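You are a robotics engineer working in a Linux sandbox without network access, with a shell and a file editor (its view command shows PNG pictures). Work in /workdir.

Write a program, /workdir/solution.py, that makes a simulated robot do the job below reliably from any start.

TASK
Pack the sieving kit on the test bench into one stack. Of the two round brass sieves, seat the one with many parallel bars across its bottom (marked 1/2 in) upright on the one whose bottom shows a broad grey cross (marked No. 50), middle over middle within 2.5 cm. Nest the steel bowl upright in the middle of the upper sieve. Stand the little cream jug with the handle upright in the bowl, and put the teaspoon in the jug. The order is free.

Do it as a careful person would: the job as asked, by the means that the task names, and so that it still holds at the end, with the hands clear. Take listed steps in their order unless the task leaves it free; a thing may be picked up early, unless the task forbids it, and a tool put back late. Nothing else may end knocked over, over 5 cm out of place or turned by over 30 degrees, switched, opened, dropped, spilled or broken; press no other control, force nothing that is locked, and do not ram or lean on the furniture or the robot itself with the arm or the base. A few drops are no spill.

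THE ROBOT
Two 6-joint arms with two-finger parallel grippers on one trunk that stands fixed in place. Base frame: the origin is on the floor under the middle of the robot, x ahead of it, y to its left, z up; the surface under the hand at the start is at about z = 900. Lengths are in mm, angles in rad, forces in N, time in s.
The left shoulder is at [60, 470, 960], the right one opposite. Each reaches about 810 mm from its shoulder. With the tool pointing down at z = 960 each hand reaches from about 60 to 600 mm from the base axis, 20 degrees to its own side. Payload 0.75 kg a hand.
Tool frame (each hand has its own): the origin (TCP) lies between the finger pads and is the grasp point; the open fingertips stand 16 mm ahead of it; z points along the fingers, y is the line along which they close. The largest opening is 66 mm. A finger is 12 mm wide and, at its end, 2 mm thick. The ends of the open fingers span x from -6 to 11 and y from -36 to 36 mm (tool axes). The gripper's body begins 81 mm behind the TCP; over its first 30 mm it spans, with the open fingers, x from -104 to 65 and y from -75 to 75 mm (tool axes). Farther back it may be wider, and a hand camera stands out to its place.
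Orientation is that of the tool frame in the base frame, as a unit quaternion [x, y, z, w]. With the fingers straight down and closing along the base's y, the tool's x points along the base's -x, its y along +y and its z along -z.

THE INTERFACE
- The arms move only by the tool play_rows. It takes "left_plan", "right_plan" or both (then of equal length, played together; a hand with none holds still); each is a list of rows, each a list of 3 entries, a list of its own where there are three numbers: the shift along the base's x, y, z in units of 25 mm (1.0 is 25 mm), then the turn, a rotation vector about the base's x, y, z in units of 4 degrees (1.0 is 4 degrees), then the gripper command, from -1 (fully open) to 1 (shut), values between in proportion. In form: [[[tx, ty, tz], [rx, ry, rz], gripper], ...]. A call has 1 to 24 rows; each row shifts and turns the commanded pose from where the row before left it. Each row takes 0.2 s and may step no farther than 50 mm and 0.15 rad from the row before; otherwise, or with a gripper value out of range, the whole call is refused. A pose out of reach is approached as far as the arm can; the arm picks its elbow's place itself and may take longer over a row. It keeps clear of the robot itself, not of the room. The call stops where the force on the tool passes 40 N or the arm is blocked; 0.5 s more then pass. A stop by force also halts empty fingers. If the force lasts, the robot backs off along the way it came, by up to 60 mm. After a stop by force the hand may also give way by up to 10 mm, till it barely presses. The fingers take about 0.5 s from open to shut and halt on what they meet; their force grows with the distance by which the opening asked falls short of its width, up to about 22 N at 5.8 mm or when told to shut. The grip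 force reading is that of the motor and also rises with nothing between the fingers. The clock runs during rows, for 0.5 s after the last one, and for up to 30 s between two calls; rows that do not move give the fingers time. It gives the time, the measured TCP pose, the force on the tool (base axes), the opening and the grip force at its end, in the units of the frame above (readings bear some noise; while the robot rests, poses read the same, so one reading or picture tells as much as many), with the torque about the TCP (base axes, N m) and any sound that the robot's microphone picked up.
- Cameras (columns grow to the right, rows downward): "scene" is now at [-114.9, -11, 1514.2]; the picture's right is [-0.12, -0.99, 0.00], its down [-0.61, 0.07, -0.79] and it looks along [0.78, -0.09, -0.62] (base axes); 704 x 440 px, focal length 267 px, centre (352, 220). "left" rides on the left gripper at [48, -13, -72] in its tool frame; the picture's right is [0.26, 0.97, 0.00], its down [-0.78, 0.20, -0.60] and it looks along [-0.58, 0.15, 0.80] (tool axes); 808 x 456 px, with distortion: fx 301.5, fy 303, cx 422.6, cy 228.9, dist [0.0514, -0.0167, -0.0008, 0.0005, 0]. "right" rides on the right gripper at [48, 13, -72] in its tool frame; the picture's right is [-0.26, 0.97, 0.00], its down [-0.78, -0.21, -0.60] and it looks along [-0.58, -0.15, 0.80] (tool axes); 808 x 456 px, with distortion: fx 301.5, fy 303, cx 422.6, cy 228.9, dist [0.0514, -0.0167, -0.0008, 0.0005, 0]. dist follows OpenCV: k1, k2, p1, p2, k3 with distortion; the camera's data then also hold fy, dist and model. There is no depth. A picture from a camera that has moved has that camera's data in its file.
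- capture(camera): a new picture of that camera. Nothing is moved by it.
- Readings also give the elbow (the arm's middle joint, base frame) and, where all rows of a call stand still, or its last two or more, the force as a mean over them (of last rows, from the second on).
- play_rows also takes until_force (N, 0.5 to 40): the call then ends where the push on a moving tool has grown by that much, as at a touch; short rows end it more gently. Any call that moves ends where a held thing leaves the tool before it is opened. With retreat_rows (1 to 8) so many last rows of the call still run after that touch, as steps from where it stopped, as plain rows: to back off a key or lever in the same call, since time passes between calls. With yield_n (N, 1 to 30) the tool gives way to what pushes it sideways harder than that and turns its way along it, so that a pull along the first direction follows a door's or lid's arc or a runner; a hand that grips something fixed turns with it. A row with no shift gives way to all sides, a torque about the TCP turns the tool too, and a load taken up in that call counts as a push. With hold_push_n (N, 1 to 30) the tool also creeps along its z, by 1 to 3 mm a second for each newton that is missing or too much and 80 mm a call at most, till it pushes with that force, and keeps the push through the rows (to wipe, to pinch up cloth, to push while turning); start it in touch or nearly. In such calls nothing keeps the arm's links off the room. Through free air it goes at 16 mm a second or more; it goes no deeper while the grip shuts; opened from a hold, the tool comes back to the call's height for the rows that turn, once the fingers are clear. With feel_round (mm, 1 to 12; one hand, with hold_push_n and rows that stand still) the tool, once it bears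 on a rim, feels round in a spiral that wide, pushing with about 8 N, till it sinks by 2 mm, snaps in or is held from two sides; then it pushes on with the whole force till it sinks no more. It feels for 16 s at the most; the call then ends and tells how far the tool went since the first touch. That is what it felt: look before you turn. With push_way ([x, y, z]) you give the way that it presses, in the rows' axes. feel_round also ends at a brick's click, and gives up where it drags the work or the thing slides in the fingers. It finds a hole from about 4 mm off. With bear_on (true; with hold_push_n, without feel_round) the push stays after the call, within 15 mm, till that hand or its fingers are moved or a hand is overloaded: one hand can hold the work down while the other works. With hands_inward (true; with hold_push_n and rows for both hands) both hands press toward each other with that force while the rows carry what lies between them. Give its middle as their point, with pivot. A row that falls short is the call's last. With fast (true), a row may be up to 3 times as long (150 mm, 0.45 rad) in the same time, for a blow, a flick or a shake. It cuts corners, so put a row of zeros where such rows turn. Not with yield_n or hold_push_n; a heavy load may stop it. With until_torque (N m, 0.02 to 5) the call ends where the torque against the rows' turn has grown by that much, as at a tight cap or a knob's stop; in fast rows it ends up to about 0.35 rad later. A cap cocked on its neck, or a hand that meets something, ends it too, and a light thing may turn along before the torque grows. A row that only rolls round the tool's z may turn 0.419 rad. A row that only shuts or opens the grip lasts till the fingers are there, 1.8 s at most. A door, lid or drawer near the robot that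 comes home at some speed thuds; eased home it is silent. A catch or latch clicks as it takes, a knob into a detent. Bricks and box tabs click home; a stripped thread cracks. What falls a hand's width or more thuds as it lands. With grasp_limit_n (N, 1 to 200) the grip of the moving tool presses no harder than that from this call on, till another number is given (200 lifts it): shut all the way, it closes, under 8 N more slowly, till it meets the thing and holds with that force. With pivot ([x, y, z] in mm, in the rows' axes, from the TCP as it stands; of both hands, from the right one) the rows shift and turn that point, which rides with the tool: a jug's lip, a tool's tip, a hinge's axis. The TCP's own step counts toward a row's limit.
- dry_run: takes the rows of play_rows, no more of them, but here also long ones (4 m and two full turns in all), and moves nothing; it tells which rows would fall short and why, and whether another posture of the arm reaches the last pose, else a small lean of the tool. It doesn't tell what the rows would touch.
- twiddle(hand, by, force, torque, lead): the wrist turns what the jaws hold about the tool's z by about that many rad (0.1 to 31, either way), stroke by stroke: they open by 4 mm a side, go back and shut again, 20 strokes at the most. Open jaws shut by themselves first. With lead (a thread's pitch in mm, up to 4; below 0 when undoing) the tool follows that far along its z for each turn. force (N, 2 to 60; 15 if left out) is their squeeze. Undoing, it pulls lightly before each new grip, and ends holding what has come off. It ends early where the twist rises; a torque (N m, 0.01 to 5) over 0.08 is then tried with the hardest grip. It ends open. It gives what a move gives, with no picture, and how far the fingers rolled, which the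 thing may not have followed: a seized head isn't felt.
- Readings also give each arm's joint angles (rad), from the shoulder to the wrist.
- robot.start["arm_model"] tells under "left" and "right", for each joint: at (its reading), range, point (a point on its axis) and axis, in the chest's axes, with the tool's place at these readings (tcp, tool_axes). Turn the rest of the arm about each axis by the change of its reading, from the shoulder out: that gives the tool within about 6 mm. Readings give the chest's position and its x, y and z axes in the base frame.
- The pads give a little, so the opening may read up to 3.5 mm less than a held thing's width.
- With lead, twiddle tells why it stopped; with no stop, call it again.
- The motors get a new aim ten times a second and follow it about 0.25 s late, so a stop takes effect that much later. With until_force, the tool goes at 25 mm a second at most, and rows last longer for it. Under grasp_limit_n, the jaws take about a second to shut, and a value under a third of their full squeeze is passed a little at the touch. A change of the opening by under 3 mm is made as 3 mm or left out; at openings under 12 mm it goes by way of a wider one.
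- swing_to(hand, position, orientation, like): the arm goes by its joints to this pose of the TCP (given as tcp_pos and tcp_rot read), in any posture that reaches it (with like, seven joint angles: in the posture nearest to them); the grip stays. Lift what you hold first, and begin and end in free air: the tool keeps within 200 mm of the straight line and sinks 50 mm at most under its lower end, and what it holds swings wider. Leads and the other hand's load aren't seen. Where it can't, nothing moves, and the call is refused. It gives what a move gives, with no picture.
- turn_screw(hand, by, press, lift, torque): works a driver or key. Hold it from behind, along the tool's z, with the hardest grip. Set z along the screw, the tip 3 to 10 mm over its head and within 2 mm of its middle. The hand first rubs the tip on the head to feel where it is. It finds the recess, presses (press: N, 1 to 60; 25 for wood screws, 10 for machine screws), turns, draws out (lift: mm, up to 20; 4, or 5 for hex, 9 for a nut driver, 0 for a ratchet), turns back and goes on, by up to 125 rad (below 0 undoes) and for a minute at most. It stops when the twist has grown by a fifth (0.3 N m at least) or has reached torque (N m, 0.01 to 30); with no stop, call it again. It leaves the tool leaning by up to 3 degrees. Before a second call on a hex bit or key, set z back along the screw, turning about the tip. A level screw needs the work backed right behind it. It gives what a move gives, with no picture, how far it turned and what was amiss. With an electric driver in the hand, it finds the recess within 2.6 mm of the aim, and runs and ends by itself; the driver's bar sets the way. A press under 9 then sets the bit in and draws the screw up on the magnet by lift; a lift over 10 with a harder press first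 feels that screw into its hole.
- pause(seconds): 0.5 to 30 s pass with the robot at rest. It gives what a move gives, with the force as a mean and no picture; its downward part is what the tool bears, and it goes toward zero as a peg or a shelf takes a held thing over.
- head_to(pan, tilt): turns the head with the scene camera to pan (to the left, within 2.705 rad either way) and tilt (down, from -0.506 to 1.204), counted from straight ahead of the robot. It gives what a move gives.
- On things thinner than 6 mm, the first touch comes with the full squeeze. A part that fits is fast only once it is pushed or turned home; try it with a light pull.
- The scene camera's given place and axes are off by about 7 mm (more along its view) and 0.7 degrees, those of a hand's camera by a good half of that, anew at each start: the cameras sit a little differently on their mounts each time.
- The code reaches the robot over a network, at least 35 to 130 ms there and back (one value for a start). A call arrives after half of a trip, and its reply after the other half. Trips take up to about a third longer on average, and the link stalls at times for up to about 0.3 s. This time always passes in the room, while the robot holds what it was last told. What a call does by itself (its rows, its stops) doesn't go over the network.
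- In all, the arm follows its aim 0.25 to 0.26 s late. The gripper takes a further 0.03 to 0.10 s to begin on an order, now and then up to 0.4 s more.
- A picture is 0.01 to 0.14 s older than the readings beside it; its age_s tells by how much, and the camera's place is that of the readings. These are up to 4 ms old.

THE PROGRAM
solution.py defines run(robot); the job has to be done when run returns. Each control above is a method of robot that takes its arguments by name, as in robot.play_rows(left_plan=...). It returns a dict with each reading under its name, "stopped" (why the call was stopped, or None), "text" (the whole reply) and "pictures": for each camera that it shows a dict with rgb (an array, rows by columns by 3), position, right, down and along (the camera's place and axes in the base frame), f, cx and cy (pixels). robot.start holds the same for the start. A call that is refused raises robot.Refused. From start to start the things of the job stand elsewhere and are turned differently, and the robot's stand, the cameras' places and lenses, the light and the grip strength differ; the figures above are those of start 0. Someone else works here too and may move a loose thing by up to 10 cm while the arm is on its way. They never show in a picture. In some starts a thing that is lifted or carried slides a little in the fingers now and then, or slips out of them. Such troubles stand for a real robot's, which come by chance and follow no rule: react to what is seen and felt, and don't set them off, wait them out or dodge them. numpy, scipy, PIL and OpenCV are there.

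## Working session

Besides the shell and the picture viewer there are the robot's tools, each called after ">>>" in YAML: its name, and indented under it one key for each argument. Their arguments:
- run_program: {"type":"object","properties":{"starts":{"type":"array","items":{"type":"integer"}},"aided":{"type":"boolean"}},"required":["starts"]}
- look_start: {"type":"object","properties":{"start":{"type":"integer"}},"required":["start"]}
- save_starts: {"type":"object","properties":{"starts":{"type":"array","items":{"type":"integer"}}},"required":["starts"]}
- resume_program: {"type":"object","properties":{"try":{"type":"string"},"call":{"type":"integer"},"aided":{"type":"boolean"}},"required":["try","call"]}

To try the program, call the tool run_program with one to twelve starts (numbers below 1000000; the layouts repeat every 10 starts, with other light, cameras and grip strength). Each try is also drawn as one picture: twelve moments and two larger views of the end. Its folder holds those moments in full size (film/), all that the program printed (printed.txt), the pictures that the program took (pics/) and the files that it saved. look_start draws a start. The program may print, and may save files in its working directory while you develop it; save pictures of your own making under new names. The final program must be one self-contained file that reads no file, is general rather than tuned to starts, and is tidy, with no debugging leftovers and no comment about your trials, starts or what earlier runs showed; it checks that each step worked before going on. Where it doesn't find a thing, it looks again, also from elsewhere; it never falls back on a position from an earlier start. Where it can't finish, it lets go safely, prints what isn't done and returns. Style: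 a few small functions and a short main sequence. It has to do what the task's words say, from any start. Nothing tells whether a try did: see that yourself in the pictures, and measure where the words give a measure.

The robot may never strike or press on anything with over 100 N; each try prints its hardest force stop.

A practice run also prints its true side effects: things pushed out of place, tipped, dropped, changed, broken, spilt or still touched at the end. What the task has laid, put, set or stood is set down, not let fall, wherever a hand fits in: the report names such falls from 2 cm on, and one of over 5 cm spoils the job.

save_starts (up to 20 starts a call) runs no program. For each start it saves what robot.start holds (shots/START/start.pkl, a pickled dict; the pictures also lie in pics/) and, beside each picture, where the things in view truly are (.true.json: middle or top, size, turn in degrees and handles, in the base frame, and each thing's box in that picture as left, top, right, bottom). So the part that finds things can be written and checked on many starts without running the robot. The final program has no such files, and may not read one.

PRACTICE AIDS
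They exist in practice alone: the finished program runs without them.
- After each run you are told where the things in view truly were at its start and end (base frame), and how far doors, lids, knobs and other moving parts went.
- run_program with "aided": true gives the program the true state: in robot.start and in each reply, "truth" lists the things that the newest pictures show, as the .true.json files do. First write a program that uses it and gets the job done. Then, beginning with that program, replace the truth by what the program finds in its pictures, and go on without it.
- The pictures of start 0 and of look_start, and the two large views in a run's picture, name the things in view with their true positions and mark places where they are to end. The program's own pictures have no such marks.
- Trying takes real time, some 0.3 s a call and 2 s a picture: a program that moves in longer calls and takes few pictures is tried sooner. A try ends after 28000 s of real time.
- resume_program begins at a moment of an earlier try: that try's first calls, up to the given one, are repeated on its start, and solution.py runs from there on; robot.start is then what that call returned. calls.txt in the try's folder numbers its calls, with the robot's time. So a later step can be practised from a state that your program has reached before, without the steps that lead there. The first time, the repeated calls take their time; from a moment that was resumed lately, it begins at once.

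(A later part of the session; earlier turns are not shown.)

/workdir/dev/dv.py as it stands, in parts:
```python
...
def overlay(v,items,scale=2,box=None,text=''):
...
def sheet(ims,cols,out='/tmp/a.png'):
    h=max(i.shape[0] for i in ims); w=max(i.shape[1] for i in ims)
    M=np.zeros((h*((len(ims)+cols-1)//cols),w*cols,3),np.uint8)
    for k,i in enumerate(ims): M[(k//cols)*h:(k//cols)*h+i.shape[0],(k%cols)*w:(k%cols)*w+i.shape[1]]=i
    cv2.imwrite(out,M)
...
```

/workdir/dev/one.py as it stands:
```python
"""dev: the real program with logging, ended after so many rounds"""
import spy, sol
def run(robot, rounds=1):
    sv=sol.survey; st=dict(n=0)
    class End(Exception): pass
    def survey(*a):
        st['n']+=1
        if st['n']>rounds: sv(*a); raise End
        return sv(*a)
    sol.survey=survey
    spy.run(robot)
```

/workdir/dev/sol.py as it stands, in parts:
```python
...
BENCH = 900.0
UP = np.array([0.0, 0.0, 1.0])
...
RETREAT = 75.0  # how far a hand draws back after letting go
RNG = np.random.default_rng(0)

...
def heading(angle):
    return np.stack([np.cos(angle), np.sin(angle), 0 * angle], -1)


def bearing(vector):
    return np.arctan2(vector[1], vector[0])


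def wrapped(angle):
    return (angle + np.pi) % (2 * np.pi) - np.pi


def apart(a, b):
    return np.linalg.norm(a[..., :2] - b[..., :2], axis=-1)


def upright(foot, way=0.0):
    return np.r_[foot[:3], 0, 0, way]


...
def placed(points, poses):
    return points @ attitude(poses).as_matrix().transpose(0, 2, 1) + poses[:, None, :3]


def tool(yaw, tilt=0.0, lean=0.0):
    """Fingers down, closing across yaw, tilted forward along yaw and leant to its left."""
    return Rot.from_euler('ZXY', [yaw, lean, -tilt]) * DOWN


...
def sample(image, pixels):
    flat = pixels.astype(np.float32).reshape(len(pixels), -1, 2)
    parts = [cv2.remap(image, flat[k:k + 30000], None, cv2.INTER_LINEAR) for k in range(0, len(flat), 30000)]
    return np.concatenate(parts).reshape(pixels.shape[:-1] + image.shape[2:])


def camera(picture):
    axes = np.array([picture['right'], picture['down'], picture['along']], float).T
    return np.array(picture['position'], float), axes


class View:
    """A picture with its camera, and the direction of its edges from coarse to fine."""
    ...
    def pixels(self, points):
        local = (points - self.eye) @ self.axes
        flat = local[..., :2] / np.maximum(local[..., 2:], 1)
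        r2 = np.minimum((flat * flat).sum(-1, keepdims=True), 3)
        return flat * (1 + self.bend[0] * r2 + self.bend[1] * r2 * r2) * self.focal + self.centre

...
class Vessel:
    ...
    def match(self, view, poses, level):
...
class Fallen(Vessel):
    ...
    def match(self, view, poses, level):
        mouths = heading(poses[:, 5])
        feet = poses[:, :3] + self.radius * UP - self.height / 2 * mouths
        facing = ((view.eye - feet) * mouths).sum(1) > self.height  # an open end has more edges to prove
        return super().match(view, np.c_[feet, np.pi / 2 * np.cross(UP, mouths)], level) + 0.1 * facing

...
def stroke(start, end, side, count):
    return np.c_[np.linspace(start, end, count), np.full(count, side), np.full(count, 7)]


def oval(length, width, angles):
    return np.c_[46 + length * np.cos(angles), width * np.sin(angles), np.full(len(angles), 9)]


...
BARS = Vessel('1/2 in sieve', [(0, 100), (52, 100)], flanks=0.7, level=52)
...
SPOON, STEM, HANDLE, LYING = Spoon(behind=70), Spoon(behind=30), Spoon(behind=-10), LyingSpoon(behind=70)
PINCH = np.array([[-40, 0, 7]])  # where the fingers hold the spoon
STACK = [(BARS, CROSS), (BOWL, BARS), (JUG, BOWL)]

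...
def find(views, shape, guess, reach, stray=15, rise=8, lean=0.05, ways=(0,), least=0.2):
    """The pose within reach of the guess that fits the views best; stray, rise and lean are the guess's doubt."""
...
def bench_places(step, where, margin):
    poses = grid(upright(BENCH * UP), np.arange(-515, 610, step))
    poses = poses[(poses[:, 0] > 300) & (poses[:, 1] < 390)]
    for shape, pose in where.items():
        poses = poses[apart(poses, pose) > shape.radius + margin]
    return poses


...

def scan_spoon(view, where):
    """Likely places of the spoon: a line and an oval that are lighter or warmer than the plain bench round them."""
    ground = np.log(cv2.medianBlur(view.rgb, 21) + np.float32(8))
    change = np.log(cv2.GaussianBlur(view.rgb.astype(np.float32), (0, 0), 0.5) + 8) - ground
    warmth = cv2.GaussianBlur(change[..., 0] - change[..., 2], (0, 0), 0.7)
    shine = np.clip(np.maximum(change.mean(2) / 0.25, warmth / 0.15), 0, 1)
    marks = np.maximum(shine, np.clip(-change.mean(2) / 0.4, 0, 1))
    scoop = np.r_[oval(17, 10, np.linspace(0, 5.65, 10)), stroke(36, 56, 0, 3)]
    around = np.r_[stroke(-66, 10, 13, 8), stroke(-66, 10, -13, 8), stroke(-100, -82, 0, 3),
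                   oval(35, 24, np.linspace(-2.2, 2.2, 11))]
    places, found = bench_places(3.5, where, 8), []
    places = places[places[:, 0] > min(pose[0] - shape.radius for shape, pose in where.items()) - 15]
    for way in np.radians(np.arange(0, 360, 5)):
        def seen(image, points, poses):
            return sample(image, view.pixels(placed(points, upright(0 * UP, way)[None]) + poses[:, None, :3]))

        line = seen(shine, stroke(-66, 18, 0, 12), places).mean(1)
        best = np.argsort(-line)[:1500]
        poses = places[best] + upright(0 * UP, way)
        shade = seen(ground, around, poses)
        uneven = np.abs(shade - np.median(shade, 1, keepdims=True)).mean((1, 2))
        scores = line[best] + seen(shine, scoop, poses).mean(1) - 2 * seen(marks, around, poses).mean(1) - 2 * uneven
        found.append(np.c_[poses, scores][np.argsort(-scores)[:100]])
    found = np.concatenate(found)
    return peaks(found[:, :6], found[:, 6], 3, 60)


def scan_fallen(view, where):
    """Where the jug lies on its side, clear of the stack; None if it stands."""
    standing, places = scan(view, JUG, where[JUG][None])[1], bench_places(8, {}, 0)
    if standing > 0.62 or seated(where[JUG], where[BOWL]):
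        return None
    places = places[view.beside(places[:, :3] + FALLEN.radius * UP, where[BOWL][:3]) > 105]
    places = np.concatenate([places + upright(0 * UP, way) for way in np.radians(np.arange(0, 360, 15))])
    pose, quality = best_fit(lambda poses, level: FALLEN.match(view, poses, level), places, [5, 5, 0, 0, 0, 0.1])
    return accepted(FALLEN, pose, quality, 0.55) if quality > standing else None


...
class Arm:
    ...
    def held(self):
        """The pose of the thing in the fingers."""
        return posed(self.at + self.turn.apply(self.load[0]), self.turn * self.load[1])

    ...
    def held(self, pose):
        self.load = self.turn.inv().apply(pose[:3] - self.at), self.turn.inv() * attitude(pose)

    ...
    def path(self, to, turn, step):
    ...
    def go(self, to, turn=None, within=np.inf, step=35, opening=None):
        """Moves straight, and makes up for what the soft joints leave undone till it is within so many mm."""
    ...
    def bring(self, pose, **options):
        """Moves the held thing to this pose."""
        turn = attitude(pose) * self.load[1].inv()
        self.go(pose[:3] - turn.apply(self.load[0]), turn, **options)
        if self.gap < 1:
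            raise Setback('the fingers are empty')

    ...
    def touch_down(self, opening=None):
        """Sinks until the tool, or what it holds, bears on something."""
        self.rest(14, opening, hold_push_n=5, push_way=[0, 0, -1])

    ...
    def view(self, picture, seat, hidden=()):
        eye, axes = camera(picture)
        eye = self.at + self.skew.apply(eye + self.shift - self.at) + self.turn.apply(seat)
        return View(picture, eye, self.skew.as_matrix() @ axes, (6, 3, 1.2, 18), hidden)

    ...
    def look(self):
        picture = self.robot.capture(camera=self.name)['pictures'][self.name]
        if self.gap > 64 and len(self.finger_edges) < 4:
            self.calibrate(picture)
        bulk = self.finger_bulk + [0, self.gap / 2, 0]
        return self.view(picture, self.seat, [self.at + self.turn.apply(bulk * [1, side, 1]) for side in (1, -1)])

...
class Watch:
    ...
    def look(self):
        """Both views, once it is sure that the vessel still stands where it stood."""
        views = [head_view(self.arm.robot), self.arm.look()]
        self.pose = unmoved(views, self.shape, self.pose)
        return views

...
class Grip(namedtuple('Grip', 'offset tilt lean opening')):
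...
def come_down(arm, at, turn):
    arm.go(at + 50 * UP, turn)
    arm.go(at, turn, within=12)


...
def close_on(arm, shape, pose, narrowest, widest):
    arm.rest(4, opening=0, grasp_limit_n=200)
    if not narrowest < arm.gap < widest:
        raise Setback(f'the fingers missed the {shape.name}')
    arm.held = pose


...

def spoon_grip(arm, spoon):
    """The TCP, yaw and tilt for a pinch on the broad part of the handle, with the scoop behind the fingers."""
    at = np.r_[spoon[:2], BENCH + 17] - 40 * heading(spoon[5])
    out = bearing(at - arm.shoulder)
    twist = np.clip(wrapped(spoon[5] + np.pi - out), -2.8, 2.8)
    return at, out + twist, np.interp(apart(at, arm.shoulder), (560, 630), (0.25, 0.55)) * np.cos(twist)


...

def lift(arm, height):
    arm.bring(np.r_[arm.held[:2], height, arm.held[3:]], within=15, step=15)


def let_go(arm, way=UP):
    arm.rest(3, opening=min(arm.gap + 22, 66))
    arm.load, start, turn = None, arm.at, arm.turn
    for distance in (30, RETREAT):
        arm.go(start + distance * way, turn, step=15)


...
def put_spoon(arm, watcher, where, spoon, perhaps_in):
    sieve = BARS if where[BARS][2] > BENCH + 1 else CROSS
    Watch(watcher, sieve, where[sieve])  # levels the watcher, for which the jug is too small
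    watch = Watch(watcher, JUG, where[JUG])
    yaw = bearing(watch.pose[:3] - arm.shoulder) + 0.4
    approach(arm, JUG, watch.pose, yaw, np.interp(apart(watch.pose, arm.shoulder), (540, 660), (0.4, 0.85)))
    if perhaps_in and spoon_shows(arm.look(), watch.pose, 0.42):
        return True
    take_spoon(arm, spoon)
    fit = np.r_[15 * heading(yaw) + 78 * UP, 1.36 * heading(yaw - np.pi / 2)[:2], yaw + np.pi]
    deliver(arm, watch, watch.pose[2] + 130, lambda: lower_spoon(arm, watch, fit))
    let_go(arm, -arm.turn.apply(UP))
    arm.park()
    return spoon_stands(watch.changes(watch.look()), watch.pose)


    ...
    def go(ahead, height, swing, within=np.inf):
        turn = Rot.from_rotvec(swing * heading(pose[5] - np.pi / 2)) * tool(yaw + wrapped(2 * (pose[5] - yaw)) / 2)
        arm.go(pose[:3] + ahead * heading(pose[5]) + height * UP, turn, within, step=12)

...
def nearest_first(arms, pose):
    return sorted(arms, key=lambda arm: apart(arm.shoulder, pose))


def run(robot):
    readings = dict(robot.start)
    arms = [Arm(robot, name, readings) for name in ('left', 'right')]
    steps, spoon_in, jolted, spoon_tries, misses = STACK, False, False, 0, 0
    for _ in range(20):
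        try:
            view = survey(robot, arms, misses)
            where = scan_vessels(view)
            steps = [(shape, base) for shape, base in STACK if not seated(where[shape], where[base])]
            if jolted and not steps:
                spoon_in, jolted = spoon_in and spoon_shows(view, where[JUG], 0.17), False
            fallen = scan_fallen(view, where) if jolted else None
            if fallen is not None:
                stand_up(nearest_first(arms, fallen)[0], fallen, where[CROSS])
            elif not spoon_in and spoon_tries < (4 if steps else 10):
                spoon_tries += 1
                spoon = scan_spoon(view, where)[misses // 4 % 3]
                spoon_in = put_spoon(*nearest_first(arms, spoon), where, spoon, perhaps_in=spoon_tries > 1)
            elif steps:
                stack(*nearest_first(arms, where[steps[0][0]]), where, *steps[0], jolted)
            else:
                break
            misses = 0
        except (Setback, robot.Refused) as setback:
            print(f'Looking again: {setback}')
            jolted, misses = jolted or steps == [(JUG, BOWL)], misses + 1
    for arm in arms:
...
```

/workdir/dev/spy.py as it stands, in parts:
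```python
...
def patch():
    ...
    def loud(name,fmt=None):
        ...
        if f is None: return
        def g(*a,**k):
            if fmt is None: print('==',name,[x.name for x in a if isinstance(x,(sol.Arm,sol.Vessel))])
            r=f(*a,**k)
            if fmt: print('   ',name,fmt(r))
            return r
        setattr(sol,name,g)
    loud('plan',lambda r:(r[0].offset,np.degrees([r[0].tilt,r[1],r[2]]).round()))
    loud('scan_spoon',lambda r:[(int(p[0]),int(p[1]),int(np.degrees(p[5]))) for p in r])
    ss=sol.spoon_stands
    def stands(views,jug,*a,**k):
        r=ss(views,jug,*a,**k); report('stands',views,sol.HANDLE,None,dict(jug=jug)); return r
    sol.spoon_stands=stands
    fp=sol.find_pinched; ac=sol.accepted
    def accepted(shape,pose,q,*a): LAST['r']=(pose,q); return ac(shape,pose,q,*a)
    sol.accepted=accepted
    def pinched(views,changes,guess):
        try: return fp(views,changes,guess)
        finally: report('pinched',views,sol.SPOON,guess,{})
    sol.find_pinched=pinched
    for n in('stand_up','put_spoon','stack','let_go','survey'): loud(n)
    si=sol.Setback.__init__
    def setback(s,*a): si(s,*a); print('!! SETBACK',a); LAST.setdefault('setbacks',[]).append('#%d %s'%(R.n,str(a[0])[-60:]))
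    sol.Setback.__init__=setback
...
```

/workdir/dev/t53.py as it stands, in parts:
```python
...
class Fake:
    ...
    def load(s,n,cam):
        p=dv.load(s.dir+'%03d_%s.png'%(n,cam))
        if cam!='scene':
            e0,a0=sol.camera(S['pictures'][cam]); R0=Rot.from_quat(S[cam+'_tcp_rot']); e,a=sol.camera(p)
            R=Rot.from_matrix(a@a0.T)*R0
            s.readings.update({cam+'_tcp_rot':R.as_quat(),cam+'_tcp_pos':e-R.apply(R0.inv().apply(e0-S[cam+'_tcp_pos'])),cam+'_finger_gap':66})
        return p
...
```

View /tmp/a.png

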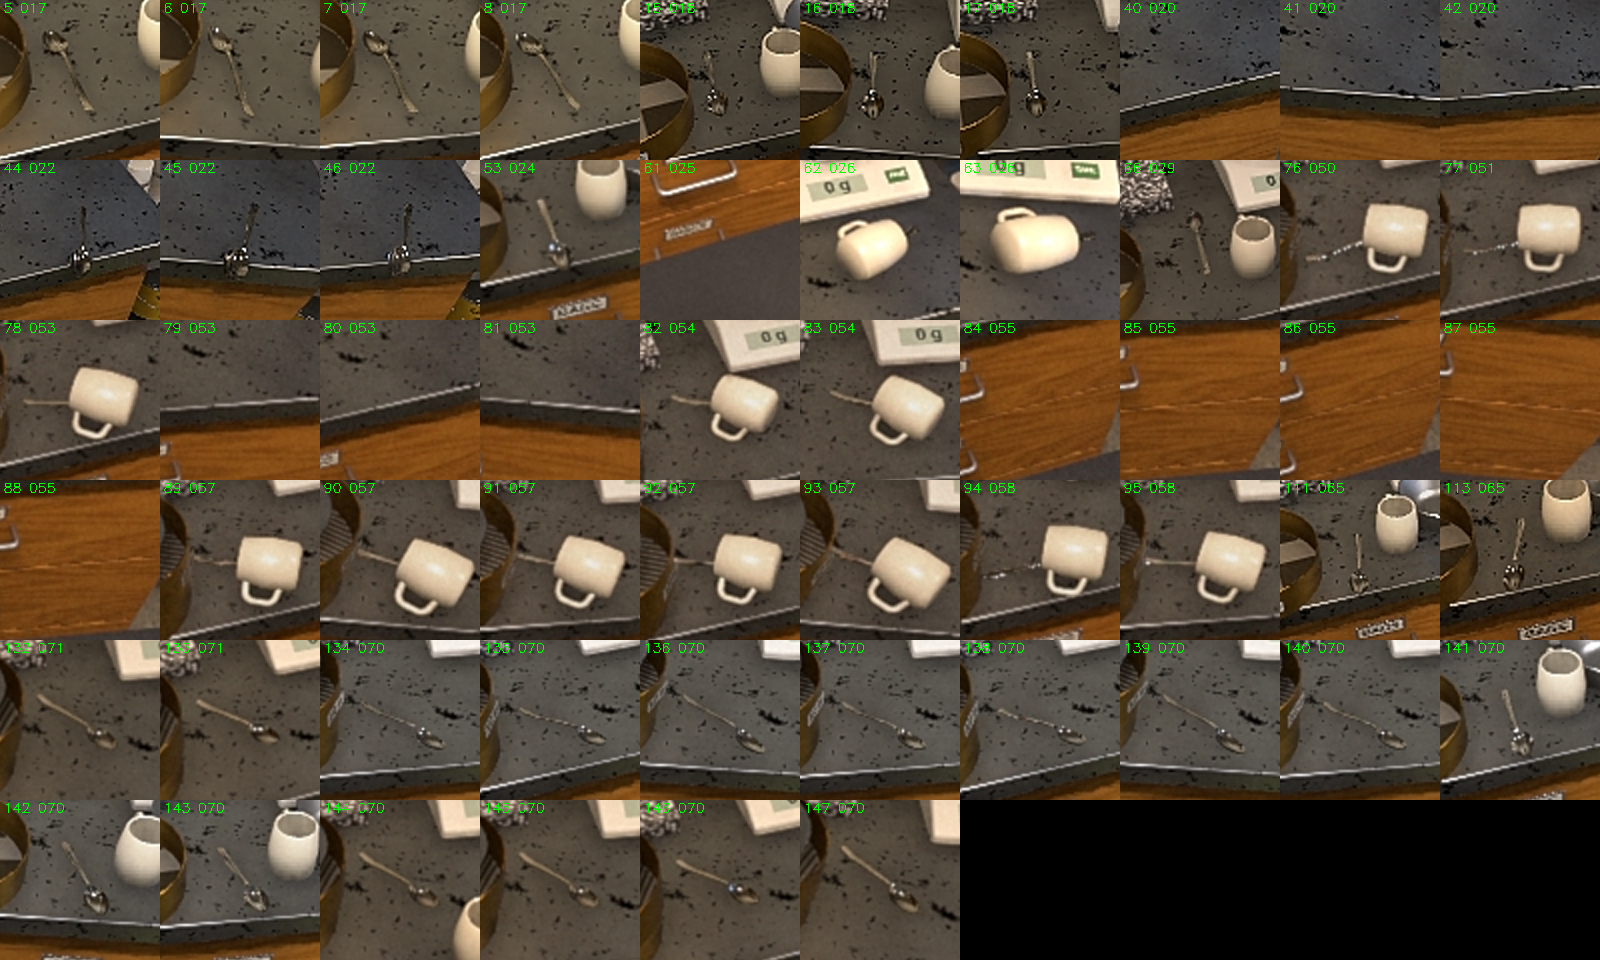

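```bash
cd /workdir/dev; python3 - <<'E'
import pickle
D=pickle.load(open('spoonset.pkl','rb'))
bad={40,41,42,61,62,63}|set(range(76,96))
pickle.dump([d for k,d in enumerate(D) if k not in bad],open('spoonset.pkl','wb'))
E
cat > t67.py <<'E'
"""features of many spoon candidates"""
import sys,pickle,numpy as np,cv2
sys.path.insert(0,'/workdir/dev'); import sol,dv
from sol import *
from multiprocessing import Pool
SH={s.name:s for s in (sol.CROSS,sol.BARS,sol.BOWL,sol.JUG)}
NAMES='line scoop_shine scoop_marks around uneven tail head tail_sides sides warm_ground linemin line_marks hidden edge2 edge1 line_warm scoop_sides scoop_tex'.split()
def f(c):
    cv2.setNumThreads(1)
    fn,t,w=c; p=dv.load(fn); view=sol.View(p,*sol.camera(p),(2,1.2,.7,8)); where={SH[k]:w[k] for k in w}
    ground = np.log(cv2.medianBlur(view.rgb, 21) + np.float32(8))
    change = np.log(cv2.GaussianBlur(view.rgb.astype(np.float32), (0, 0), 0.5) + 8) - ground
    warmth = cv2.GaussianBlur(change[..., 0] - change[..., 2], (0, 0), 0.7)
    shine = np.clip(np.maximum(change.mean(2) / 0.25, warmth / 0.15), 0, 1)
    marks = np.maximum(shine, np.clip(-change.mean(2) / 0.4, 0, 1))
    scoop = np.r_[oval(17, 10, np.linspace(0, 5.65, 10)), stroke(36, 56, 0, 3)]
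    around = np.r_[stroke(-66, 10, 13, 8), stroke(-66, 10, -13, 8), stroke(-100, -82, 0, 3), oval(35, 24, np.linspace(-2.2, 2.2, 11))]
    places, found = bench_places(3.5, where, 8), []
    places = places[places[:, 0] > min(pose[0] - shape.radius for shape, pose in where.items()) - 15]
    for way in np.radians(np.arange(0, 360, 5)):
        def seen(image, points, poses):
            return sample(image, view.pixels(placed(points, upright(0 * UP, way)[None]) + poses[:, None, :3]))
        line = seen(shine, stroke(-66, 18, 0, 12), places).mean(1)
        best = np.argsort(-line)[:1500]
        near=(apart(places,np.array(t))<15)&(abs(wrapped(way-np.radians(t[2])))<.2)
        poses = places[best] + upright(0 * UP, way)
        shade = seen(ground, around, poses)
        uneven = np.abs(shade - np.median(shade, 1, keepdims=True)).mean((1, 2))
        ls=seen(shine, stroke(-66, 18, 0, 12), poses)
        F=[line[best],seen(shine,scoop,poses).mean(1),seen(marks,scoop,poses).mean(1),seen(marks,around,poses).mean(1),uneven,
           seen(shine,stroke(-120,-82,0,6),poses).mean(1),seen(shine,stroke(82,120,0,6),poses).mean(1),
           seen(shine,np.r_[stroke(-120,-82,13,4),stroke(-120,-82,-13,4)],poses).mean(1),
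           seen(shine,np.r_[stroke(-66,10,13,8),stroke(-66,10,-13,8)],poses).mean(1),
           np.median(shade[...,0]-shade[...,2],1),ls.reshape(-1,3,4).mean(2).min(1),seen(marks,stroke(-66,18,0,12),poses).mean(1)]
        s=F[0]+F[1]-2*F[3]-2*F[4]
        keep=np.r_[np.argsort(-s)[:60],np.argsort(-(s+F[2]-F[5]))[:60]]; keep=np.unique(keep)
        poses=poses[keep]; F=[x[keep] for x in F]
        hid=np.zeros(len(poses))
        for shape,pose in where.items():
            ray=view.eye-poses[:,:3]; top=poses[:,:3]+ray*((pose[2]+shape.height-900)/ray[:,2:])
            hid=np.maximum(hid,apart(top,pose)<shape.radius)
        F+=[hid,SPOON.match(view,poses,2),SPOON.match(view,poses,1),seen(np.clip(warmth/.15,0,1),stroke(-66,18,0,12),poses).mean(1),
            np.minimum(seen(marks,stroke(36,56,9,4),poses).mean(1),seen(marks,stroke(36,56,-9,4),poses).mean(1)),seen(change.mean(2),scoop,poses).std(1)]
        found.append(np.c_[poses,np.array(F).T])
    return fn,t,np.concatenate(found).astype(np.float32)
if __name__=='__main__':
    D=pickle.load(open('spoonset.pkl','rb'))
    with Pool(2) as P: R=P.map(f,D)
    pickle.dump(R,open('/tmp/feat.pkl','wb'))
E
time OMP_NUM_THREADS=1 python3 t67.py
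cat > t68.py <<'E'
import sys,pickle,numpy as np
sys.path.insert(0,'/workdir/dev'); import sol; from t67 import NAMES
R=pickle.load(open('/tmp/feat.pkl','rb'))
def ev(formula,show=0):
    out=[]
    for fn,t,F in R:
        d={n:F[:,6+k] for k,n in enumerate(NAMES)}; d['np']=np; s=eval(formula,d)
        good=(sol.apart(F,np.array(t))<35)&(abs(sol.wrapped(F[:,5]-np.radians(t[2])))<0.3)
        if not good.any(): out.append((-9,fn,t,None,None)); continue
        a=np.flatnonzero(good)[s[good].argmax()]; b=np.flatnonzero(~good)[s[~good].argmax()]
        out.append((s[a]-s[b],fn,t,F[a],F[b]))
    out.sort(key=lambda r:r[0]); m=np.array([o[0] for o in out])
    print('wrong',(m<0).sum(),np.percentile(m,[0,3,10,25,50]).round(2),formula)
    if show: print(' '*12,' '.join(n[:6].rjust(6) for n in NAMES))
    for m,fn,t,a,b in out[:show]:
        print('%.2f'%m,fn[14:-10].replace('/pics',''),np.round(t))
        if a is not None:
            for x in (a,b): print('%4d %4d %3d'%(x[0],x[1],np.degrees(x[5])),' '.join('%6.2f'%y for y in x[6:]))
if __name__=='__main__':
    for f in sys.argv[2:]: ev(f,int(sys.argv[1]))
E
python3 t68.py 16 "line+scoop_shine-2*around-2*uneven"
```

```text
wrong 11 [-0.32 -0.25  0.03  0.16  0.37] line+scoop_shine-2*around-2*uneven
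               line scoop_ scoop_ around uneven   tail   head tail_s  sides warm_g linemi line_m hidden  edge2  edge1 line_w scoop_ scoop_
-0.32 022_start42/230 [ 394. -420.  148.]
 409 -431 154   0.74   0.61   0.72   0.25   0.10   0.09   0.48   0.03   0.05   0.01   0.53   0.75   0.00   0.10   0.10   0.74   0.64   0.38
 587   87 169   0.83   1.00   1.00   0.39   0.04   0.33   0.16   0.22   0.40   0.25   0.50   0.86   1.00   0.29   0.20   0.80   0.92   0.40
-0.31 070_start234/267 [ 487 -161 -140]
 482 -158 224   0.46   0.57   0.74   0.17   0.03   0.30   0.25   0.44   0.04   0.13   0.22   0.52   0.00   0.22   0.14   0.31   0.54   0.26
 398 -424 265   0.85   0.83   0.84   0.31   0.06   0.25   0.01   0.16   0.06   0.05   0.76   0.90   0.00   0.35   0.14   0.04   0.97   0.38
-0.29 070_start234/364 [ 487 -161 -140]
 486 -161 224   0.42   0.60   0.73   0.15   0.03   0.42   0.25   0.39   0.04   0.13   0.28   0.45   0.00   0.33   0.19   0.34   0.38   0.23
 402 -431 265   0.79   0.86   0.88   0.27   0.07   0.23   0.07   0.05   0.02   0.05   0.65   0.83   0.00   0.34   0.11   0.05   0.93   0.40
-0.29 070_start234/248 [ 487 -161 -140]
 479 -168 224   0.42   0.53   0.55   0.14   0.02   0.24   0.32   0.34   0.07   0.12   0.35   0.43   0.00   0.16   0.08   0.24   0.16   0.19
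 402 -431 265   0.92   0.75   0.83   0.31   0.07   0.08   0.03   0.21   0.04   0.05   0.85   0.93   0.00   0.26   0.07   0.02   0.85   0.38
-0.23 070_start234/331 [ 487 -161 -140]
 482 -161 224   0.43   0.59   0.64   0.11   0.02   0.31   0.28   0.41   0.03   0.13   0.25   0.52   0.00   0.24   0.14   0.24   0.39   0.23
 577  132   4   0.96   0.95   0.95   0.38   0.09   0.28   0.36   0.31   0.41   0.17   0.88   0.96   1.00   0.01  -0.01   0.96   0.73   0.59
-0.22 070_start234/286 [ 487 -161 -140]
 479 -168 224   0.45   0.55   0.58   0.12   0.03   0.32   0.30   0.21   0.05   0.13   0.38   0.49   0.00   0.18   0.09   0.31   0.29   0.19
 566  125   4   0.99   0.96   0.96   0.38   0.13   0.24   0.52   0.17   0.38   0.16   0.98   0.99   1.00   0.23   0.15   0.99   0.81   0.40
-0.19 022_start42/234 [ 394. -420.  148.]
 409 -431 154   0.79   0.66   0.70   0.25   0.09   0.09   0.46   0.04   0.05   0.02   0.56   0.81   0.00   0.10   0.09   0.76   0.67   0.31
 587   80 169   0.86   1.00   1.00   0.40   0.04   0.48   0.32   0.30   0.44   0.25   0.58   0.88   1.00   0.29   0.21   0.85   0.99   0.26
-0.16 070_start234/386 [ 487 -161 -140]
 482 -161 224   0.49   0.61   0.69   0.14   0.03   0.38   0.25   0.43   0.04   0.14   0.19   0.54   0.00   0.25   0.13   0.32   0.53   0.25
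 402 -431 265   0.93   0.70   0.78   0.29   0.06   0.13   0.04   0.21   0.04   0.05   0.80   0.94   0.00   0.27   0.08   0.00   0.89   0.35
-0.15 070_start234/308 [ 487 -161 -140]
 482 -161 224   0.42   0.66   0.69   0.14   0.03   0.40   0.27   0.42   0.06   0.13   0.27   0.45   0.00   0.26   0.15   0.29   0.46   0.27
 577  132   4   0.97   0.91   0.91   0.40   0.08   0.41   0.24   0.28   0.43   0.17   0.90   0.97   1.00   0.06   0.02   0.97   0.79   0.54
-0.14 022_start42/232 [ 394. -420.  148.]
 409 -431 154   0.77   0.74   0.79   0.23   0.10   0.08   0.57   0.04   0.06   0.01   0.38   0.82   0.00   0.00   0.03   0.76   0.66   0.36
 587   80 169   0.81   0.95   0.95   0.34   0.04   0.36   0.06   0.29   0.37   0.25   0.43   0.82   1.00   0.12   0.09   0.80   0.78   0.52
-0.03 070_start234/081 [ 470 -148 -165]
 482 -147 199   0.61   0.78   0.83   0.18   0.04   0.10   0.47   0.14   0.05   0.14   0.45   0.61   0.00   0.31   0.21   0.43   0.66   0.42
 402 -431 265   0.80   0.85   0.87   0.27   0.07   0.20   0.10   0.05   0.03   0.04   0.69   0.84   0.00   0.34   0.11   0.05   0.88   0.39
0.02 070_start235/219 [ 452 -201 -143]
 458 -196 214   0.75   0.81   0.83   0.19   0.03   0.59   0.06   0.49   0.17   0.30   0.65   0.75   0.00   0.35   0.24   0.40   0.74   0.25
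 500   90   0   0.99   1.00   1.00   0.37   0.06   0.12   0.31   0.54   0.37   0.33   0.97   0.99   1.00   0.11   0.03   0.99   0.99   0.51
0.03 070_start234/101 [ 470 -148 -165]
 482 -147 194   0.62   0.76   0.80   0.16   0.04   0.05   0.49   0.13   0.08   0.13   0.59   0.62   0.00   0.33   0.24   0.36   0.80   0.27
 402 -417 265   0.83   0.79   0.80   0.27   0.07   0.04   0.02   0.26   0.04   0.04   0.62   0.89   0.00   0.30   0.11   0.01   0.85   0.40
0.03 025_start54/004 [ 469. -138.  180.]
 468 -130 185   0.89   0.77   0.79   0.13   0.12   0.03   0.75   0.07   0.04   0.27   0.68   0.89   0.00   0.16   0.11   0.33   0.44   0.23
 405 -413 265   0.89   0.99   0.99   0.28   0.09   0.22   0.15   0.08   0.02   0.08   0.81   0.90   0.00   0.33   0.12   0.17   0.95   0.38
0.04 070_start235/185 [ 452 -201 -143]
 458 -196 214   0.78   0.82   0.83   0.19   0.03   0.59   0.55   0.49   0.17   0.30   0.66   0.78   0.00   0.34   0.24   0.45   0.77   0.24
 496   90   0   0.94   1.00   1.00   0.35   0.06   0.15   0.37   0.56   0.37   0.33   0.81   0.94   1.00   0.09   0.03   0.94   1.00   0.48
0.07 017_start8/311 [ 410. -165.    0.]
 391 -168 355   0.87   0.81   0.81   0.27   0.07   0.21   0.12   0.29   0.13   0.33   0.67   0.90   0.00   0.14   0.09   0.80   0.37   0.32
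 377 -165 175   0.87   0.67   0.69   0.24   0.07   0.26   0.25   0.21   0.17   0.33   0.75   0.89   0.00   0.18   0.10   0.78   0.16   0.31
real	2m36.873s
user	4m54.064s
sys	0m2.844s
```

```bash
cd /workdir/dev; cat > t69.py <<'E'
import sys,pickle,numpy as np,cv2
sys.path.insert(0,'/workdir/dev'); import sol,dv
from sol import *
ims=[]
for fn,ps in (('070_start234/pics/248',[(402,-431,265),(479,-168,224)]),('025_start54/pics/004',[(405,-413,265),(468,-130,185)])):
    p=dv.load('/workdir/runs/'+fn+'_scene.png'); view=sol.View(p,*sol.camera(p),(2,1.2,.7,8))
    ground = np.log(cv2.medianBlur(view.rgb, 21) + np.float32(8))
    change = np.log(cv2.GaussianBlur(view.rgb.astype(np.float32), (0, 0), 0.5) + 8) - ground
    warmth = cv2.GaussianBlur(change[..., 0] - change[..., 2], (0, 0), 0.7)
    shine = np.clip(np.maximum(change.mean(2) / 0.25, warmth / 0.15), 0, 1)
    it=[(SPOON,np.r_[x,y,900,0,0,np.radians(a)]) for x,y,a in ps]
    ims.append(dv.overlay(view,it,4,(340,150,540,260)))
    view.rgb=np.dstack([shine*255]*3); ims.append(dv.overlay(view,it,4,(340,150,540,260)))
dv.sheet(ims,2)
E
python3 t69.py
cat > t70.py <<'E'
import sys,pickle,numpy as np
sys.path.insert(0,'/workdir/dev'); import sol; from t67 import NAMES
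from scipy.optimize import minimize
from scipy.special import logsumexp
R=pickle.load(open('/tmp/feat.pkl','rb'))
use=[NAMES.index(n) for n in (sys.argv[1:] or NAMES)]
P=[]
for fn,t,F in R:
    good=(sol.apart(F,np.array(t))<35)&(abs(sol.wrapped(F[:,5]-np.radians(t[2])))<0.3)
    X=F[:,6:][:,use].astype(float); P.append((X[good],X[~good]))
def loss(w):
    L=0;G=0
    for a,b in P:
        sa,sb=a@w,b@w; la,lb=logsumexp(sa),logsumexp(sb); d=lb-la+2
        L+=np.logaddexp(0,d); G=G+(np.exp(sb-lb)@b-np.exp(sa-la)@a)/(1+np.exp(-d))
    return L+0.01*w@w,G+0.02*w
w0=np.array([dict(line=5,scoop_shine=5,around=-10,uneven=-10).get(NAMES[k],0.) for k in use])
r=minimize(loss,w0,jac=True,method='L-BFGS-B'); print(round(r.fun,1),{NAMES[k]:round(float(x),1) for k,x in zip(use,r.x)})
m=np.array([(a@r.x).max()-(b@r.x).max() for a,b in P]); print((m<0).sum(),np.percentile(m,[0,3,10,25,50]).round(1))
E
python3 t70.py
```

```text
18.1 {'line': -4.4, 'scoop_shine': 4.6, 'scoop_marks': 5.7, 'around': -23.7, 'uneven': -6.3, 'tail': -0.7, 'head': -0.6, 'tail_sides': -0.0, 'sides': -13.7, 'warm_ground': 2.6, 'linemin': 4.7, 'line_marks': -8.1, 'hidden': -5.6, 'edge2': 3.3, 'edge1': 11.0, 'line_warm': 11.6, 'scoop_sides': 2.5, 'scoop_tex': -1.9}
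0 [1.7 3.2 4.9 6.  7.7]
```

View /tmp/a.png

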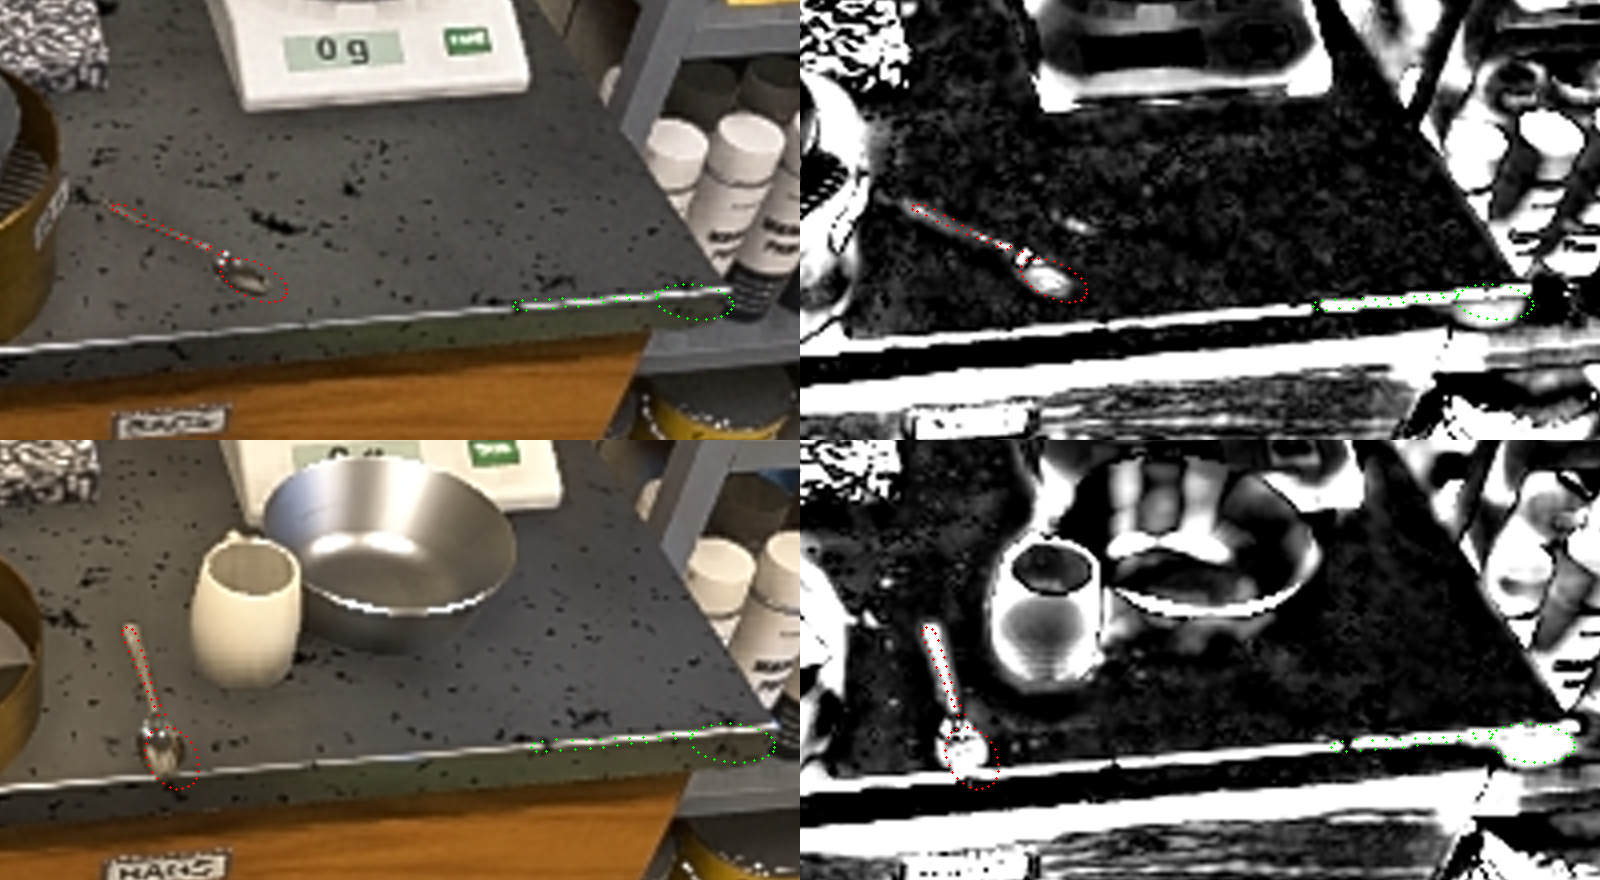

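```bash
cd /workdir/dev; python3 t68.py 0 "line+scoop_shine-2*around-2*uneven-hidden" "(line+line_warm)/2+scoop_shine-2*around-2*uneven-hidden" "(line+line_warm)/2+scoop_shine-3*around-2*uneven-hidden" "(line+line_warm)/2+scoop_shine-3*around-uneven-hidden" "line_warm+scoop_shine-3*around-uneven-hidden" "line_warm+scoop_shine-3*around-2*uneven"  "line_warm+scoop_shine-4*around-2*uneven" "(line+line_warm)/2+scoop_shine-4*around-uneven" "(line+line_warm)/2+scoop_shine-4*around-uneven-hidden" "(line+line_warm)/2+scoop_shine-3*around-uneven-hidden+edge1"  "(line+line_warm)/2+scoop_shine-3*around-uneven+edge1"  "np.minimum(line_warm,.4)*2+scoop_shine-3*around-uneven+edge1" "np.minimum(line_warm,.4)*2+scoop_shine-3*around-uneven" "np.sqrt(line_warm)+scoop_shine-3*around-uneven" "np.sqrt(line_warm)+scoop_shine-3*around-2*uneven" "np.sqrt(line_warm)+scoop_shine-3*around-uneven+edge1" "np.sqrt(line_warm*line)+scoop_shine-3*around-uneven+edge1" "np.sqrt(line_warm*line)+scoop_shine-3*around-uneven-hidden/2" "np.sqrt(line_warm)+scoop_shine-3*around-uneven-hidden/2" "np.sqrt(line_warm)+scoop_shine-3*around-uneven-hidden/2+edge1"; python3 t70.py line_warm scoop_shine around uneven; python3 t70.py line_warm scoop_shine around uneven hidden;  python3 t70.py line_warm scoop_shine around uneven edge1; python3 t70.py line_warm scoop_shine around uneven sides
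python3 - <<'E'
import sys,pickle,numpy as np
sys.path.insert(0,'/workdir/dev'); import sol; from t67 import NAMES
R=pickle.load(open('/tmp/feat.pkl','rb')); T=[]
for fn,t,F in R:
    good=(sol.apart(F,np.array(t))<35)&(abs(sol.wrapped(F[:,5]-np.radians(t[2])))<0.3); F=F[good]
    T.append(F[(F[:,6]+F[:,7]-2*F[:,9]).argmax(),6:])
for n,x in zip(NAMES,np.array(T).T): print(n,np.percentile(x,[0,5,50,95,100]).round(2))
E
```

```text
wrong 10 [-0.31 -0.17  0.06  0.18  0.37] line+scoop_shine-2*around-2*uneven-hidden
wrong 0 [0.02 0.1  0.17 0.27 0.4 ] (line+line_warm)/2+scoop_shine-2*around-2*uneven-hidden
wrong 0 [0.05 0.15 0.22 0.33 0.47] (line+line_warm)/2+scoop_shine-3*around-2*uneven-hidden
wrong 0 [0.01 0.1  0.23 0.34 0.47] (line+line_warm)/2+scoop_shine-3*around-uneven-hidden
wrong 0 [0.09 0.18 0.24 0.34 0.46] line_warm+scoop_shine-3*around-uneven-hidden
wrong 15 [-0.16 -0.15 -0.04  0.29  0.44] line_warm+scoop_shine-3*around-2*uneven
wrong 1 [-0.05  0.09  0.13  0.34  0.51] line_warm+scoop_shine-4*around-2*uneven
wrong 1 [-0.01  0.05  0.17  0.38  0.53] (line+line_warm)/2+scoop_shine-4*around-uneven
wrong 0 [0.02 0.08 0.23 0.39 0.53] (line+line_warm)/2+scoop_shine-4*around-uneven-hidden
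wrong 0 [0.07 0.17 0.31 0.43 0.55] (line+line_warm)/2+scoop_shine-3*around-uneven-hidden+edge1
wrong 10 [-0.26 -0.13  0.12  0.39  0.55] (line+line_warm)/2+scoop_shine-3*around-uneven+edge1
wrong 4 [-0.13  0.    0.22  0.42  0.54] np.minimum(line_warm,.4)*2+scoop_shine-3*around-uneven+edge1
wrong 2 [-0.03  0.06  0.16  0.33  0.44] np.minimum(line_warm,.4)*2+scoop_shine-3*around-uneven
wrong 3 [-0.11  0.    0.11  0.33  0.45] np.sqrt(line_warm)+scoop_shine-3*around-uneven
wrong 3 [-0.17  0.06  0.13  0.31  0.44] np.sqrt(line_warm)+scoop_shine-3*around-2*uneven
wrong 9 [-0.17 -0.04  0.16  0.4   0.54] np.sqrt(line_warm)+scoop_shine-3*around-uneven+edge1
wrong 10 [-0.28 -0.13  0.09  0.4   0.55] np.sqrt(line_warm*line)+scoop_shine-3*around-uneven+edge1
wrong 0 [0.05 0.2  0.26 0.36 0.46] np.sqrt(line_warm*line)+scoop_shine-3*around-uneven-hidden/2
wrong 0 [0.07 0.18 0.25 0.34 0.46] np.sqrt(line_warm)+scoop_shine-3*around-uneven-hidden/2
wrong 0 [0.11 0.23 0.33 0.44 0.54] np.sqrt(line_warm)+scoop_shine-3*around-uneven-hidden/2+edge1
48.9 {'line_warm': 6.3, 'scoop_shine': 13.4, 'around': -49.6, 'uneven': -12.1}
0 [0.3 2.  3.1 4.9 6.4]
34.0 {'line_warm': 11.1, 'scoop_shine': 16.7, 'around': -40.4, 'uneven': -12.9, 'hidden': -8.8}
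0 [1.3 2.7 3.7 5.3 6.9]
40.3 {'line_warm': 4.4, 'scoop_shine': 9.4, 'around': -43.6, 'uneven': -9.5, 'edge1': 16.9}
0 [0.  1.9 3.9 5.3 6.8]
32.6 {'line_warm': 10.2, 'scoop_shine': 13.8, 'around': -33.5, 'uneven': -12.0, 'sides': -22.4}
0 [2.  2.4 3.2 4.8 7.2]
line [0.42 0.49 0.85 0.92 0.96]
scoop_shine [0.53 0.61 0.83 0.93 0.97]
scoop_marks [0.55 0.72 0.88 0.94 0.97]
around [0.1  0.12 0.16 0.22 0.26]
uneven [0.01 0.02 0.03 0.12 0.13]
tail [0.02 0.04 0.2  0.42 0.75]
head [0.04 0.06 0.15 0.72 0.75]
tail_sides [0.03 0.05 0.17 0.44 0.61]
sides [0.02 0.03 0.07 0.14 0.17]
warm_ground [0.01 0.13 0.27 0.34 0.43]
linemin [0.19 0.38 0.67 0.84 0.94]
line_marks [0.43 0.54 0.85 0.93 0.96]
hidden [0. 0. 0. 0. 0.]
edge2 [0.   0.05 0.2  0.34 0.38]
edge1 [0.02 0.07 0.15 0.24 0.29]
line_warm [0.24 0.29 0.66 0.76 0.82]
scoop_sides [0.16 0.49 0.78 0.92 0.98]
scoop_tex [0.19 0.23 0.33 0.41 0.5 ]
```

```bash
cd /workdir/dev; python3 - <<'E'
s=open('sol.py').read()
def rep(old,new):
    global s
    assert s.count(old)==1,old; s=s.replace(old,new)
a=s.index('def scan_spoon('); b=s.index('def scan_fallen(')
s=s[:a]+'''def open_places(view, where):
    """Places on the bench that no vessel hides, and that lie no nearer to its edge than the vessels do."""
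    places = bench_places(3.5, where, 8)
    for shape, pose in where.items():
        rays = view.eye - places[:, :3]
        places = places[apart(places[:, :3] + rays * (pose[2] + shape.height - BENCH) / rays[:, 2:], pose) > shape.rim]
    return places[places[:, 0] > min(pose[0] - shape.radius for shape, pose in where.items()) - 15]


def scan_spoon(view, where, tried):
    """The likeliest place of the spoon: a line and an oval that are lighter and warmer than the plain bench round them.

    Each earlier try at a place counts against it.
    """
    ground = np.log(cv2.medianBlur(view.rgb, 21) + np.float32(8))
    change = np.log(cv2.GaussianBlur(view.rgb.astype(np.float32), (0, 0), 0.5) + 8) - ground
    warmth = np.clip(cv2.GaussianBlur(change[..., 0] - change[..., 2], (0, 0), 0.7) / 0.15, 0, 1)
    shine = np.clip(change.mean(2) / 0.25, warmth, 1)
    marks = np.clip(-change.mean(2) / 0.4, shine, 1)
    scoop = np.r_[oval(17, 10, np.linspace(0, 5.65, 10)), stroke(36, 56, 0, 3)]
    around = np.r_[stroke(-66, 10, 13, 8), stroke(-66, 10, -13, 8), stroke(-100, -82, 0, 3),
                   oval(35, 24, np.linspace(-2.2, 2.2, 11))]
    places, found = open_places(view, where), []
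    for way in np.radians(np.arange(0, 360, 5)):
        def seen(image, points, poses):
            return sample(image, view.pixels(placed(points, upright(0 * UP, way)[None]) + poses[:, None, :3]))

        line = seen((shine + warmth) / 2, stroke(-66, 18, 0, 12), places).mean(1)
        best = np.argsort(-line)[:1500]
        poses = places[best] + upright(0 * UP, way)
        shade = seen(ground, around, poses)
        plain = -3 * seen(marks, around, poses).mean(1) - np.abs(shade - np.median(shade, 1)[:, None]).mean((1, 2))
        scores = line[best] + seen(shine, scoop, poses).mean(1) + plain + SPOON.match(view, poses, 1)
        scores -= 0.1 * sum(apart(poses, place) < 40 for place in tried)
        found.append((scores.max(), poses[scores.argmax()]))
    return max(found, key=lambda fit: fit[0])[1]


'''+s[b:]
a=s.index('def spoon_grip('); b=s.index('def lift(')
s=s[:a]+'''def spoon_grip(arm, spoon, along):
    """The TCP, yaw and tilt for a pinch so far along the spoon from its middle, with the scoop behind the fingers."""
    at = np.r_[spoon[:2], BENCH + 17] + along * heading(spoon[5])
    out = bearing(at - arm.shoulder)
    twist = np.clip(wrapped(spoon[5] + np.pi - out), -2.8, 2.8)
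    return at, out + twist, np.interp(apart(at, arm.shoulder), (560, 630), (0.25, 0.55)) * np.cos(twist)


def sight_spoon(arm, pose, slant):
    """Finds the lying spoon with the hand's camera: first all of it, then its handle from close by."""
    at, yaw, tilt = spoon_grip(arm, pose, BROAD)
    turn = slant * tool(yaw, 1.7 * tilt)
    come_down(arm, pose[:3] - turn.apply([-48, 0, 143]), turn)
    pose = find([arm.look()], LYING, pose, 108, rise=4, lean=0.01, ways=np.radians(np.arange(-16, 17, 4)), least=0.12)
    at, yaw, tilt = spoon_grip(arm, pose, BROAD)
    arm.go(at + 85 * UP, slant * tool(yaw, tilt), opening=28)
    arm.go(at + 35 * UP, slant * tool(yaw, tilt), within=6, step=15)
    across = heading(pose[5] + np.pi / 2)
    flat = upright(np.r_[pose[:2], BENCH], pose[5])
    seen = find([arm.look()], HANDLE, flat, 12, stray=6, rise=0.5, lean=0.001, least=0.45)
    return upright(pose[:3] + across * ((seen - pose)[:3] @ across), seen[5])


def take_spoon(arm, pose, along=BROAD, slant=Rot.identity()):
    at, yaw, tilt = spoon_grip(arm, sight_spoon(arm, pose, slant), along)
    turn = slant * tool(yaw, tilt)
    arm.go(at + 22 * UP, turn, within=4, opening=24)
    arm.go(at + 12 * UP, turn)
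    arm.touch_down()
    arm.go(np.r_[at[:2], arm.at[2]], turn)
    arm.touch_down(opening=14)  # narrower, in case a finger rests on the spoon's neighbour
    close_on(arm, SPOON, upright(arm.at + along * heading(yaw) - 16 * UP, yaw + np.pi), 4 if along == BROAD else 1, 11)


def shift_spoon(arm, pose, pile):
    """Takes the spoon by its arched neck, leaning away from the pile, and lays it where a hand has room."""
    take_spoon(arm, pose, NECK, Rot.from_rotvec(0.3 * heading(bearing(pose - pile) + np.pi / 2)))
    lift(arm, BENCH + 25)
    arm.bring(np.r_[pile[0], pile[1] + np.copysign(240, pose[1] - pile[1]), BENCH + 25, arm.held[3:]], step=20)
    arm.touch_down()
    pose = upright(np.r_[arm.held[:2], BENCH], arm.held[5])
    let_go(arm)
    return pose


'''+s[b:]
rep('''PINCH = np.array([[-40, 0, 7]])  # where the fingers hold the spoon
''','''BROAD, NECK = -40, -2  # where along the spoon the fingers can hold it
PINCH = np.array([[BROAD, 0, 7]])
''')
rep('''        return True
    take_spoon(arm, spoon)
''','''        return True
    if sieve is BARS and apart(spoon[:3] + BROAD * heading(spoon[5]), where[sieve]) < 200:
        spoon = shift_spoon(arm, spoon, where[sieve])
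    take_spoon(arm, spoon)
''')
rep('''    steps, spoon_in, jolted, spoon_tries, misses = STACK, False, False, 0, 0
''','''    steps, spoon_in, jolted, tried, misses = STACK, False, False, [], 0
''')
rep('''            elif not spoon_in and spoon_tries < (4 if steps else 10):
                spoon_tries += 1
                spoon = scan_spoon(view, where)[misses // 4 % 3]
                spoon_in = put_spoon(*nearest_first(arms, spoon), where, spoon, perhaps_in=spoon_tries > 1)
''','''            elif not spoon_in and len(tried) < (FIRST if steps else 10):
                tried.append(scan_spoon(view, where, tried))
                spoon_in = put_spoon(*nearest_first(arms, tried[-1]), where, tried[-1], perhaps_in=len(tried) > 1)
''')
rep('RNG = np.random','FIRST = 3\nRNG = np.random')
open('sol.py','w').write(s)
s=open('spy.py').read()
rep("loud('scan_spoon',lambda r:[(int(p[0]),int(p[1]),int(np.degrees(p[5]))) for p in r])","loud('scan_spoon',lambda p:(int(p[0]),int(p[1]),int(np.degrees(p[5]))))")
rep("for n in('stand_up',","for n in('shift_spoon','take_spoon','stand_up',")
open('spy.py','w').write(s)
E
awk 'length>120' sol.py
cat > t65.py <<'E'
import sys,pickle,numpy as np,time
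sys.path.insert(0,'/workdir/dev'); import sol,dv
from multiprocessing import Pool
SH={s.name:s for s in (sol.CROSS,sol.BARS,sol.BOWL,sol.JUG)}
def f(c):
    import cv2; cv2.setNumThreads(1)
    fn,t,w=c; p=dv.load(fn); v=sol.View(p,*sol.camera(p),(2,1.2,.7,8)); w={SH[k]:w[k] for k in w}
    t0=time.time(); p=sol.scan_spoon(v,w,[])
    return fn,t,p,sol.apart(p,np.array(t)),np.degrees(sol.wrapped(p[5]-np.radians(t[2]))),time.time()-t0
if __name__=='__main__':
    D=pickle.load(open('spoonset.pkl','rb'))
    with Pool(2) as P: R=P.map(f,D)
    for fn,t,p,d,a,_ in R:
        if d>28 or abs(a)>9: print(fn[14:-10].replace('/pics',''),np.round(t).astype(int),p[:2],round(d),round(a))
    print(len(R),np.percentile([r[3] for r in R],[50,95]),np.percentile([abs(r[4]) for r in R],[50,95]),np.mean([r[5] for r in R]))
E
time OMP_NUM_THREADS=1 python3 t65.py
```

```text
017_start7/004 [ 460 -115    0] [ 489.5 -105.5] 31 0
017_start7/038 [ 461 -101    9] [489.5 -88. ] 31 1
017_start8/004 [ 410 -165    0] [ 381. -165.] 29 -5
017_start8/311 [ 410 -165    0] [ 381. -165.] 29 -5
024_start44/041 [ 466 -129 -180] [ 493.  -119.5] 29 0
122 [11.14107077 26.39053838] [1. 5.] 2.115205946515818
real	2m17.322s
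user	4m8.723s
sys	0m11.797s
```

```bash
cd /workdir; cat > solution.py <<'E'
import sys; sys.path.insert(0,'/workdir/dev')
import one, sol
def run(robot):
    one.run(robot, 3)
E
```

```text
(no output)
```

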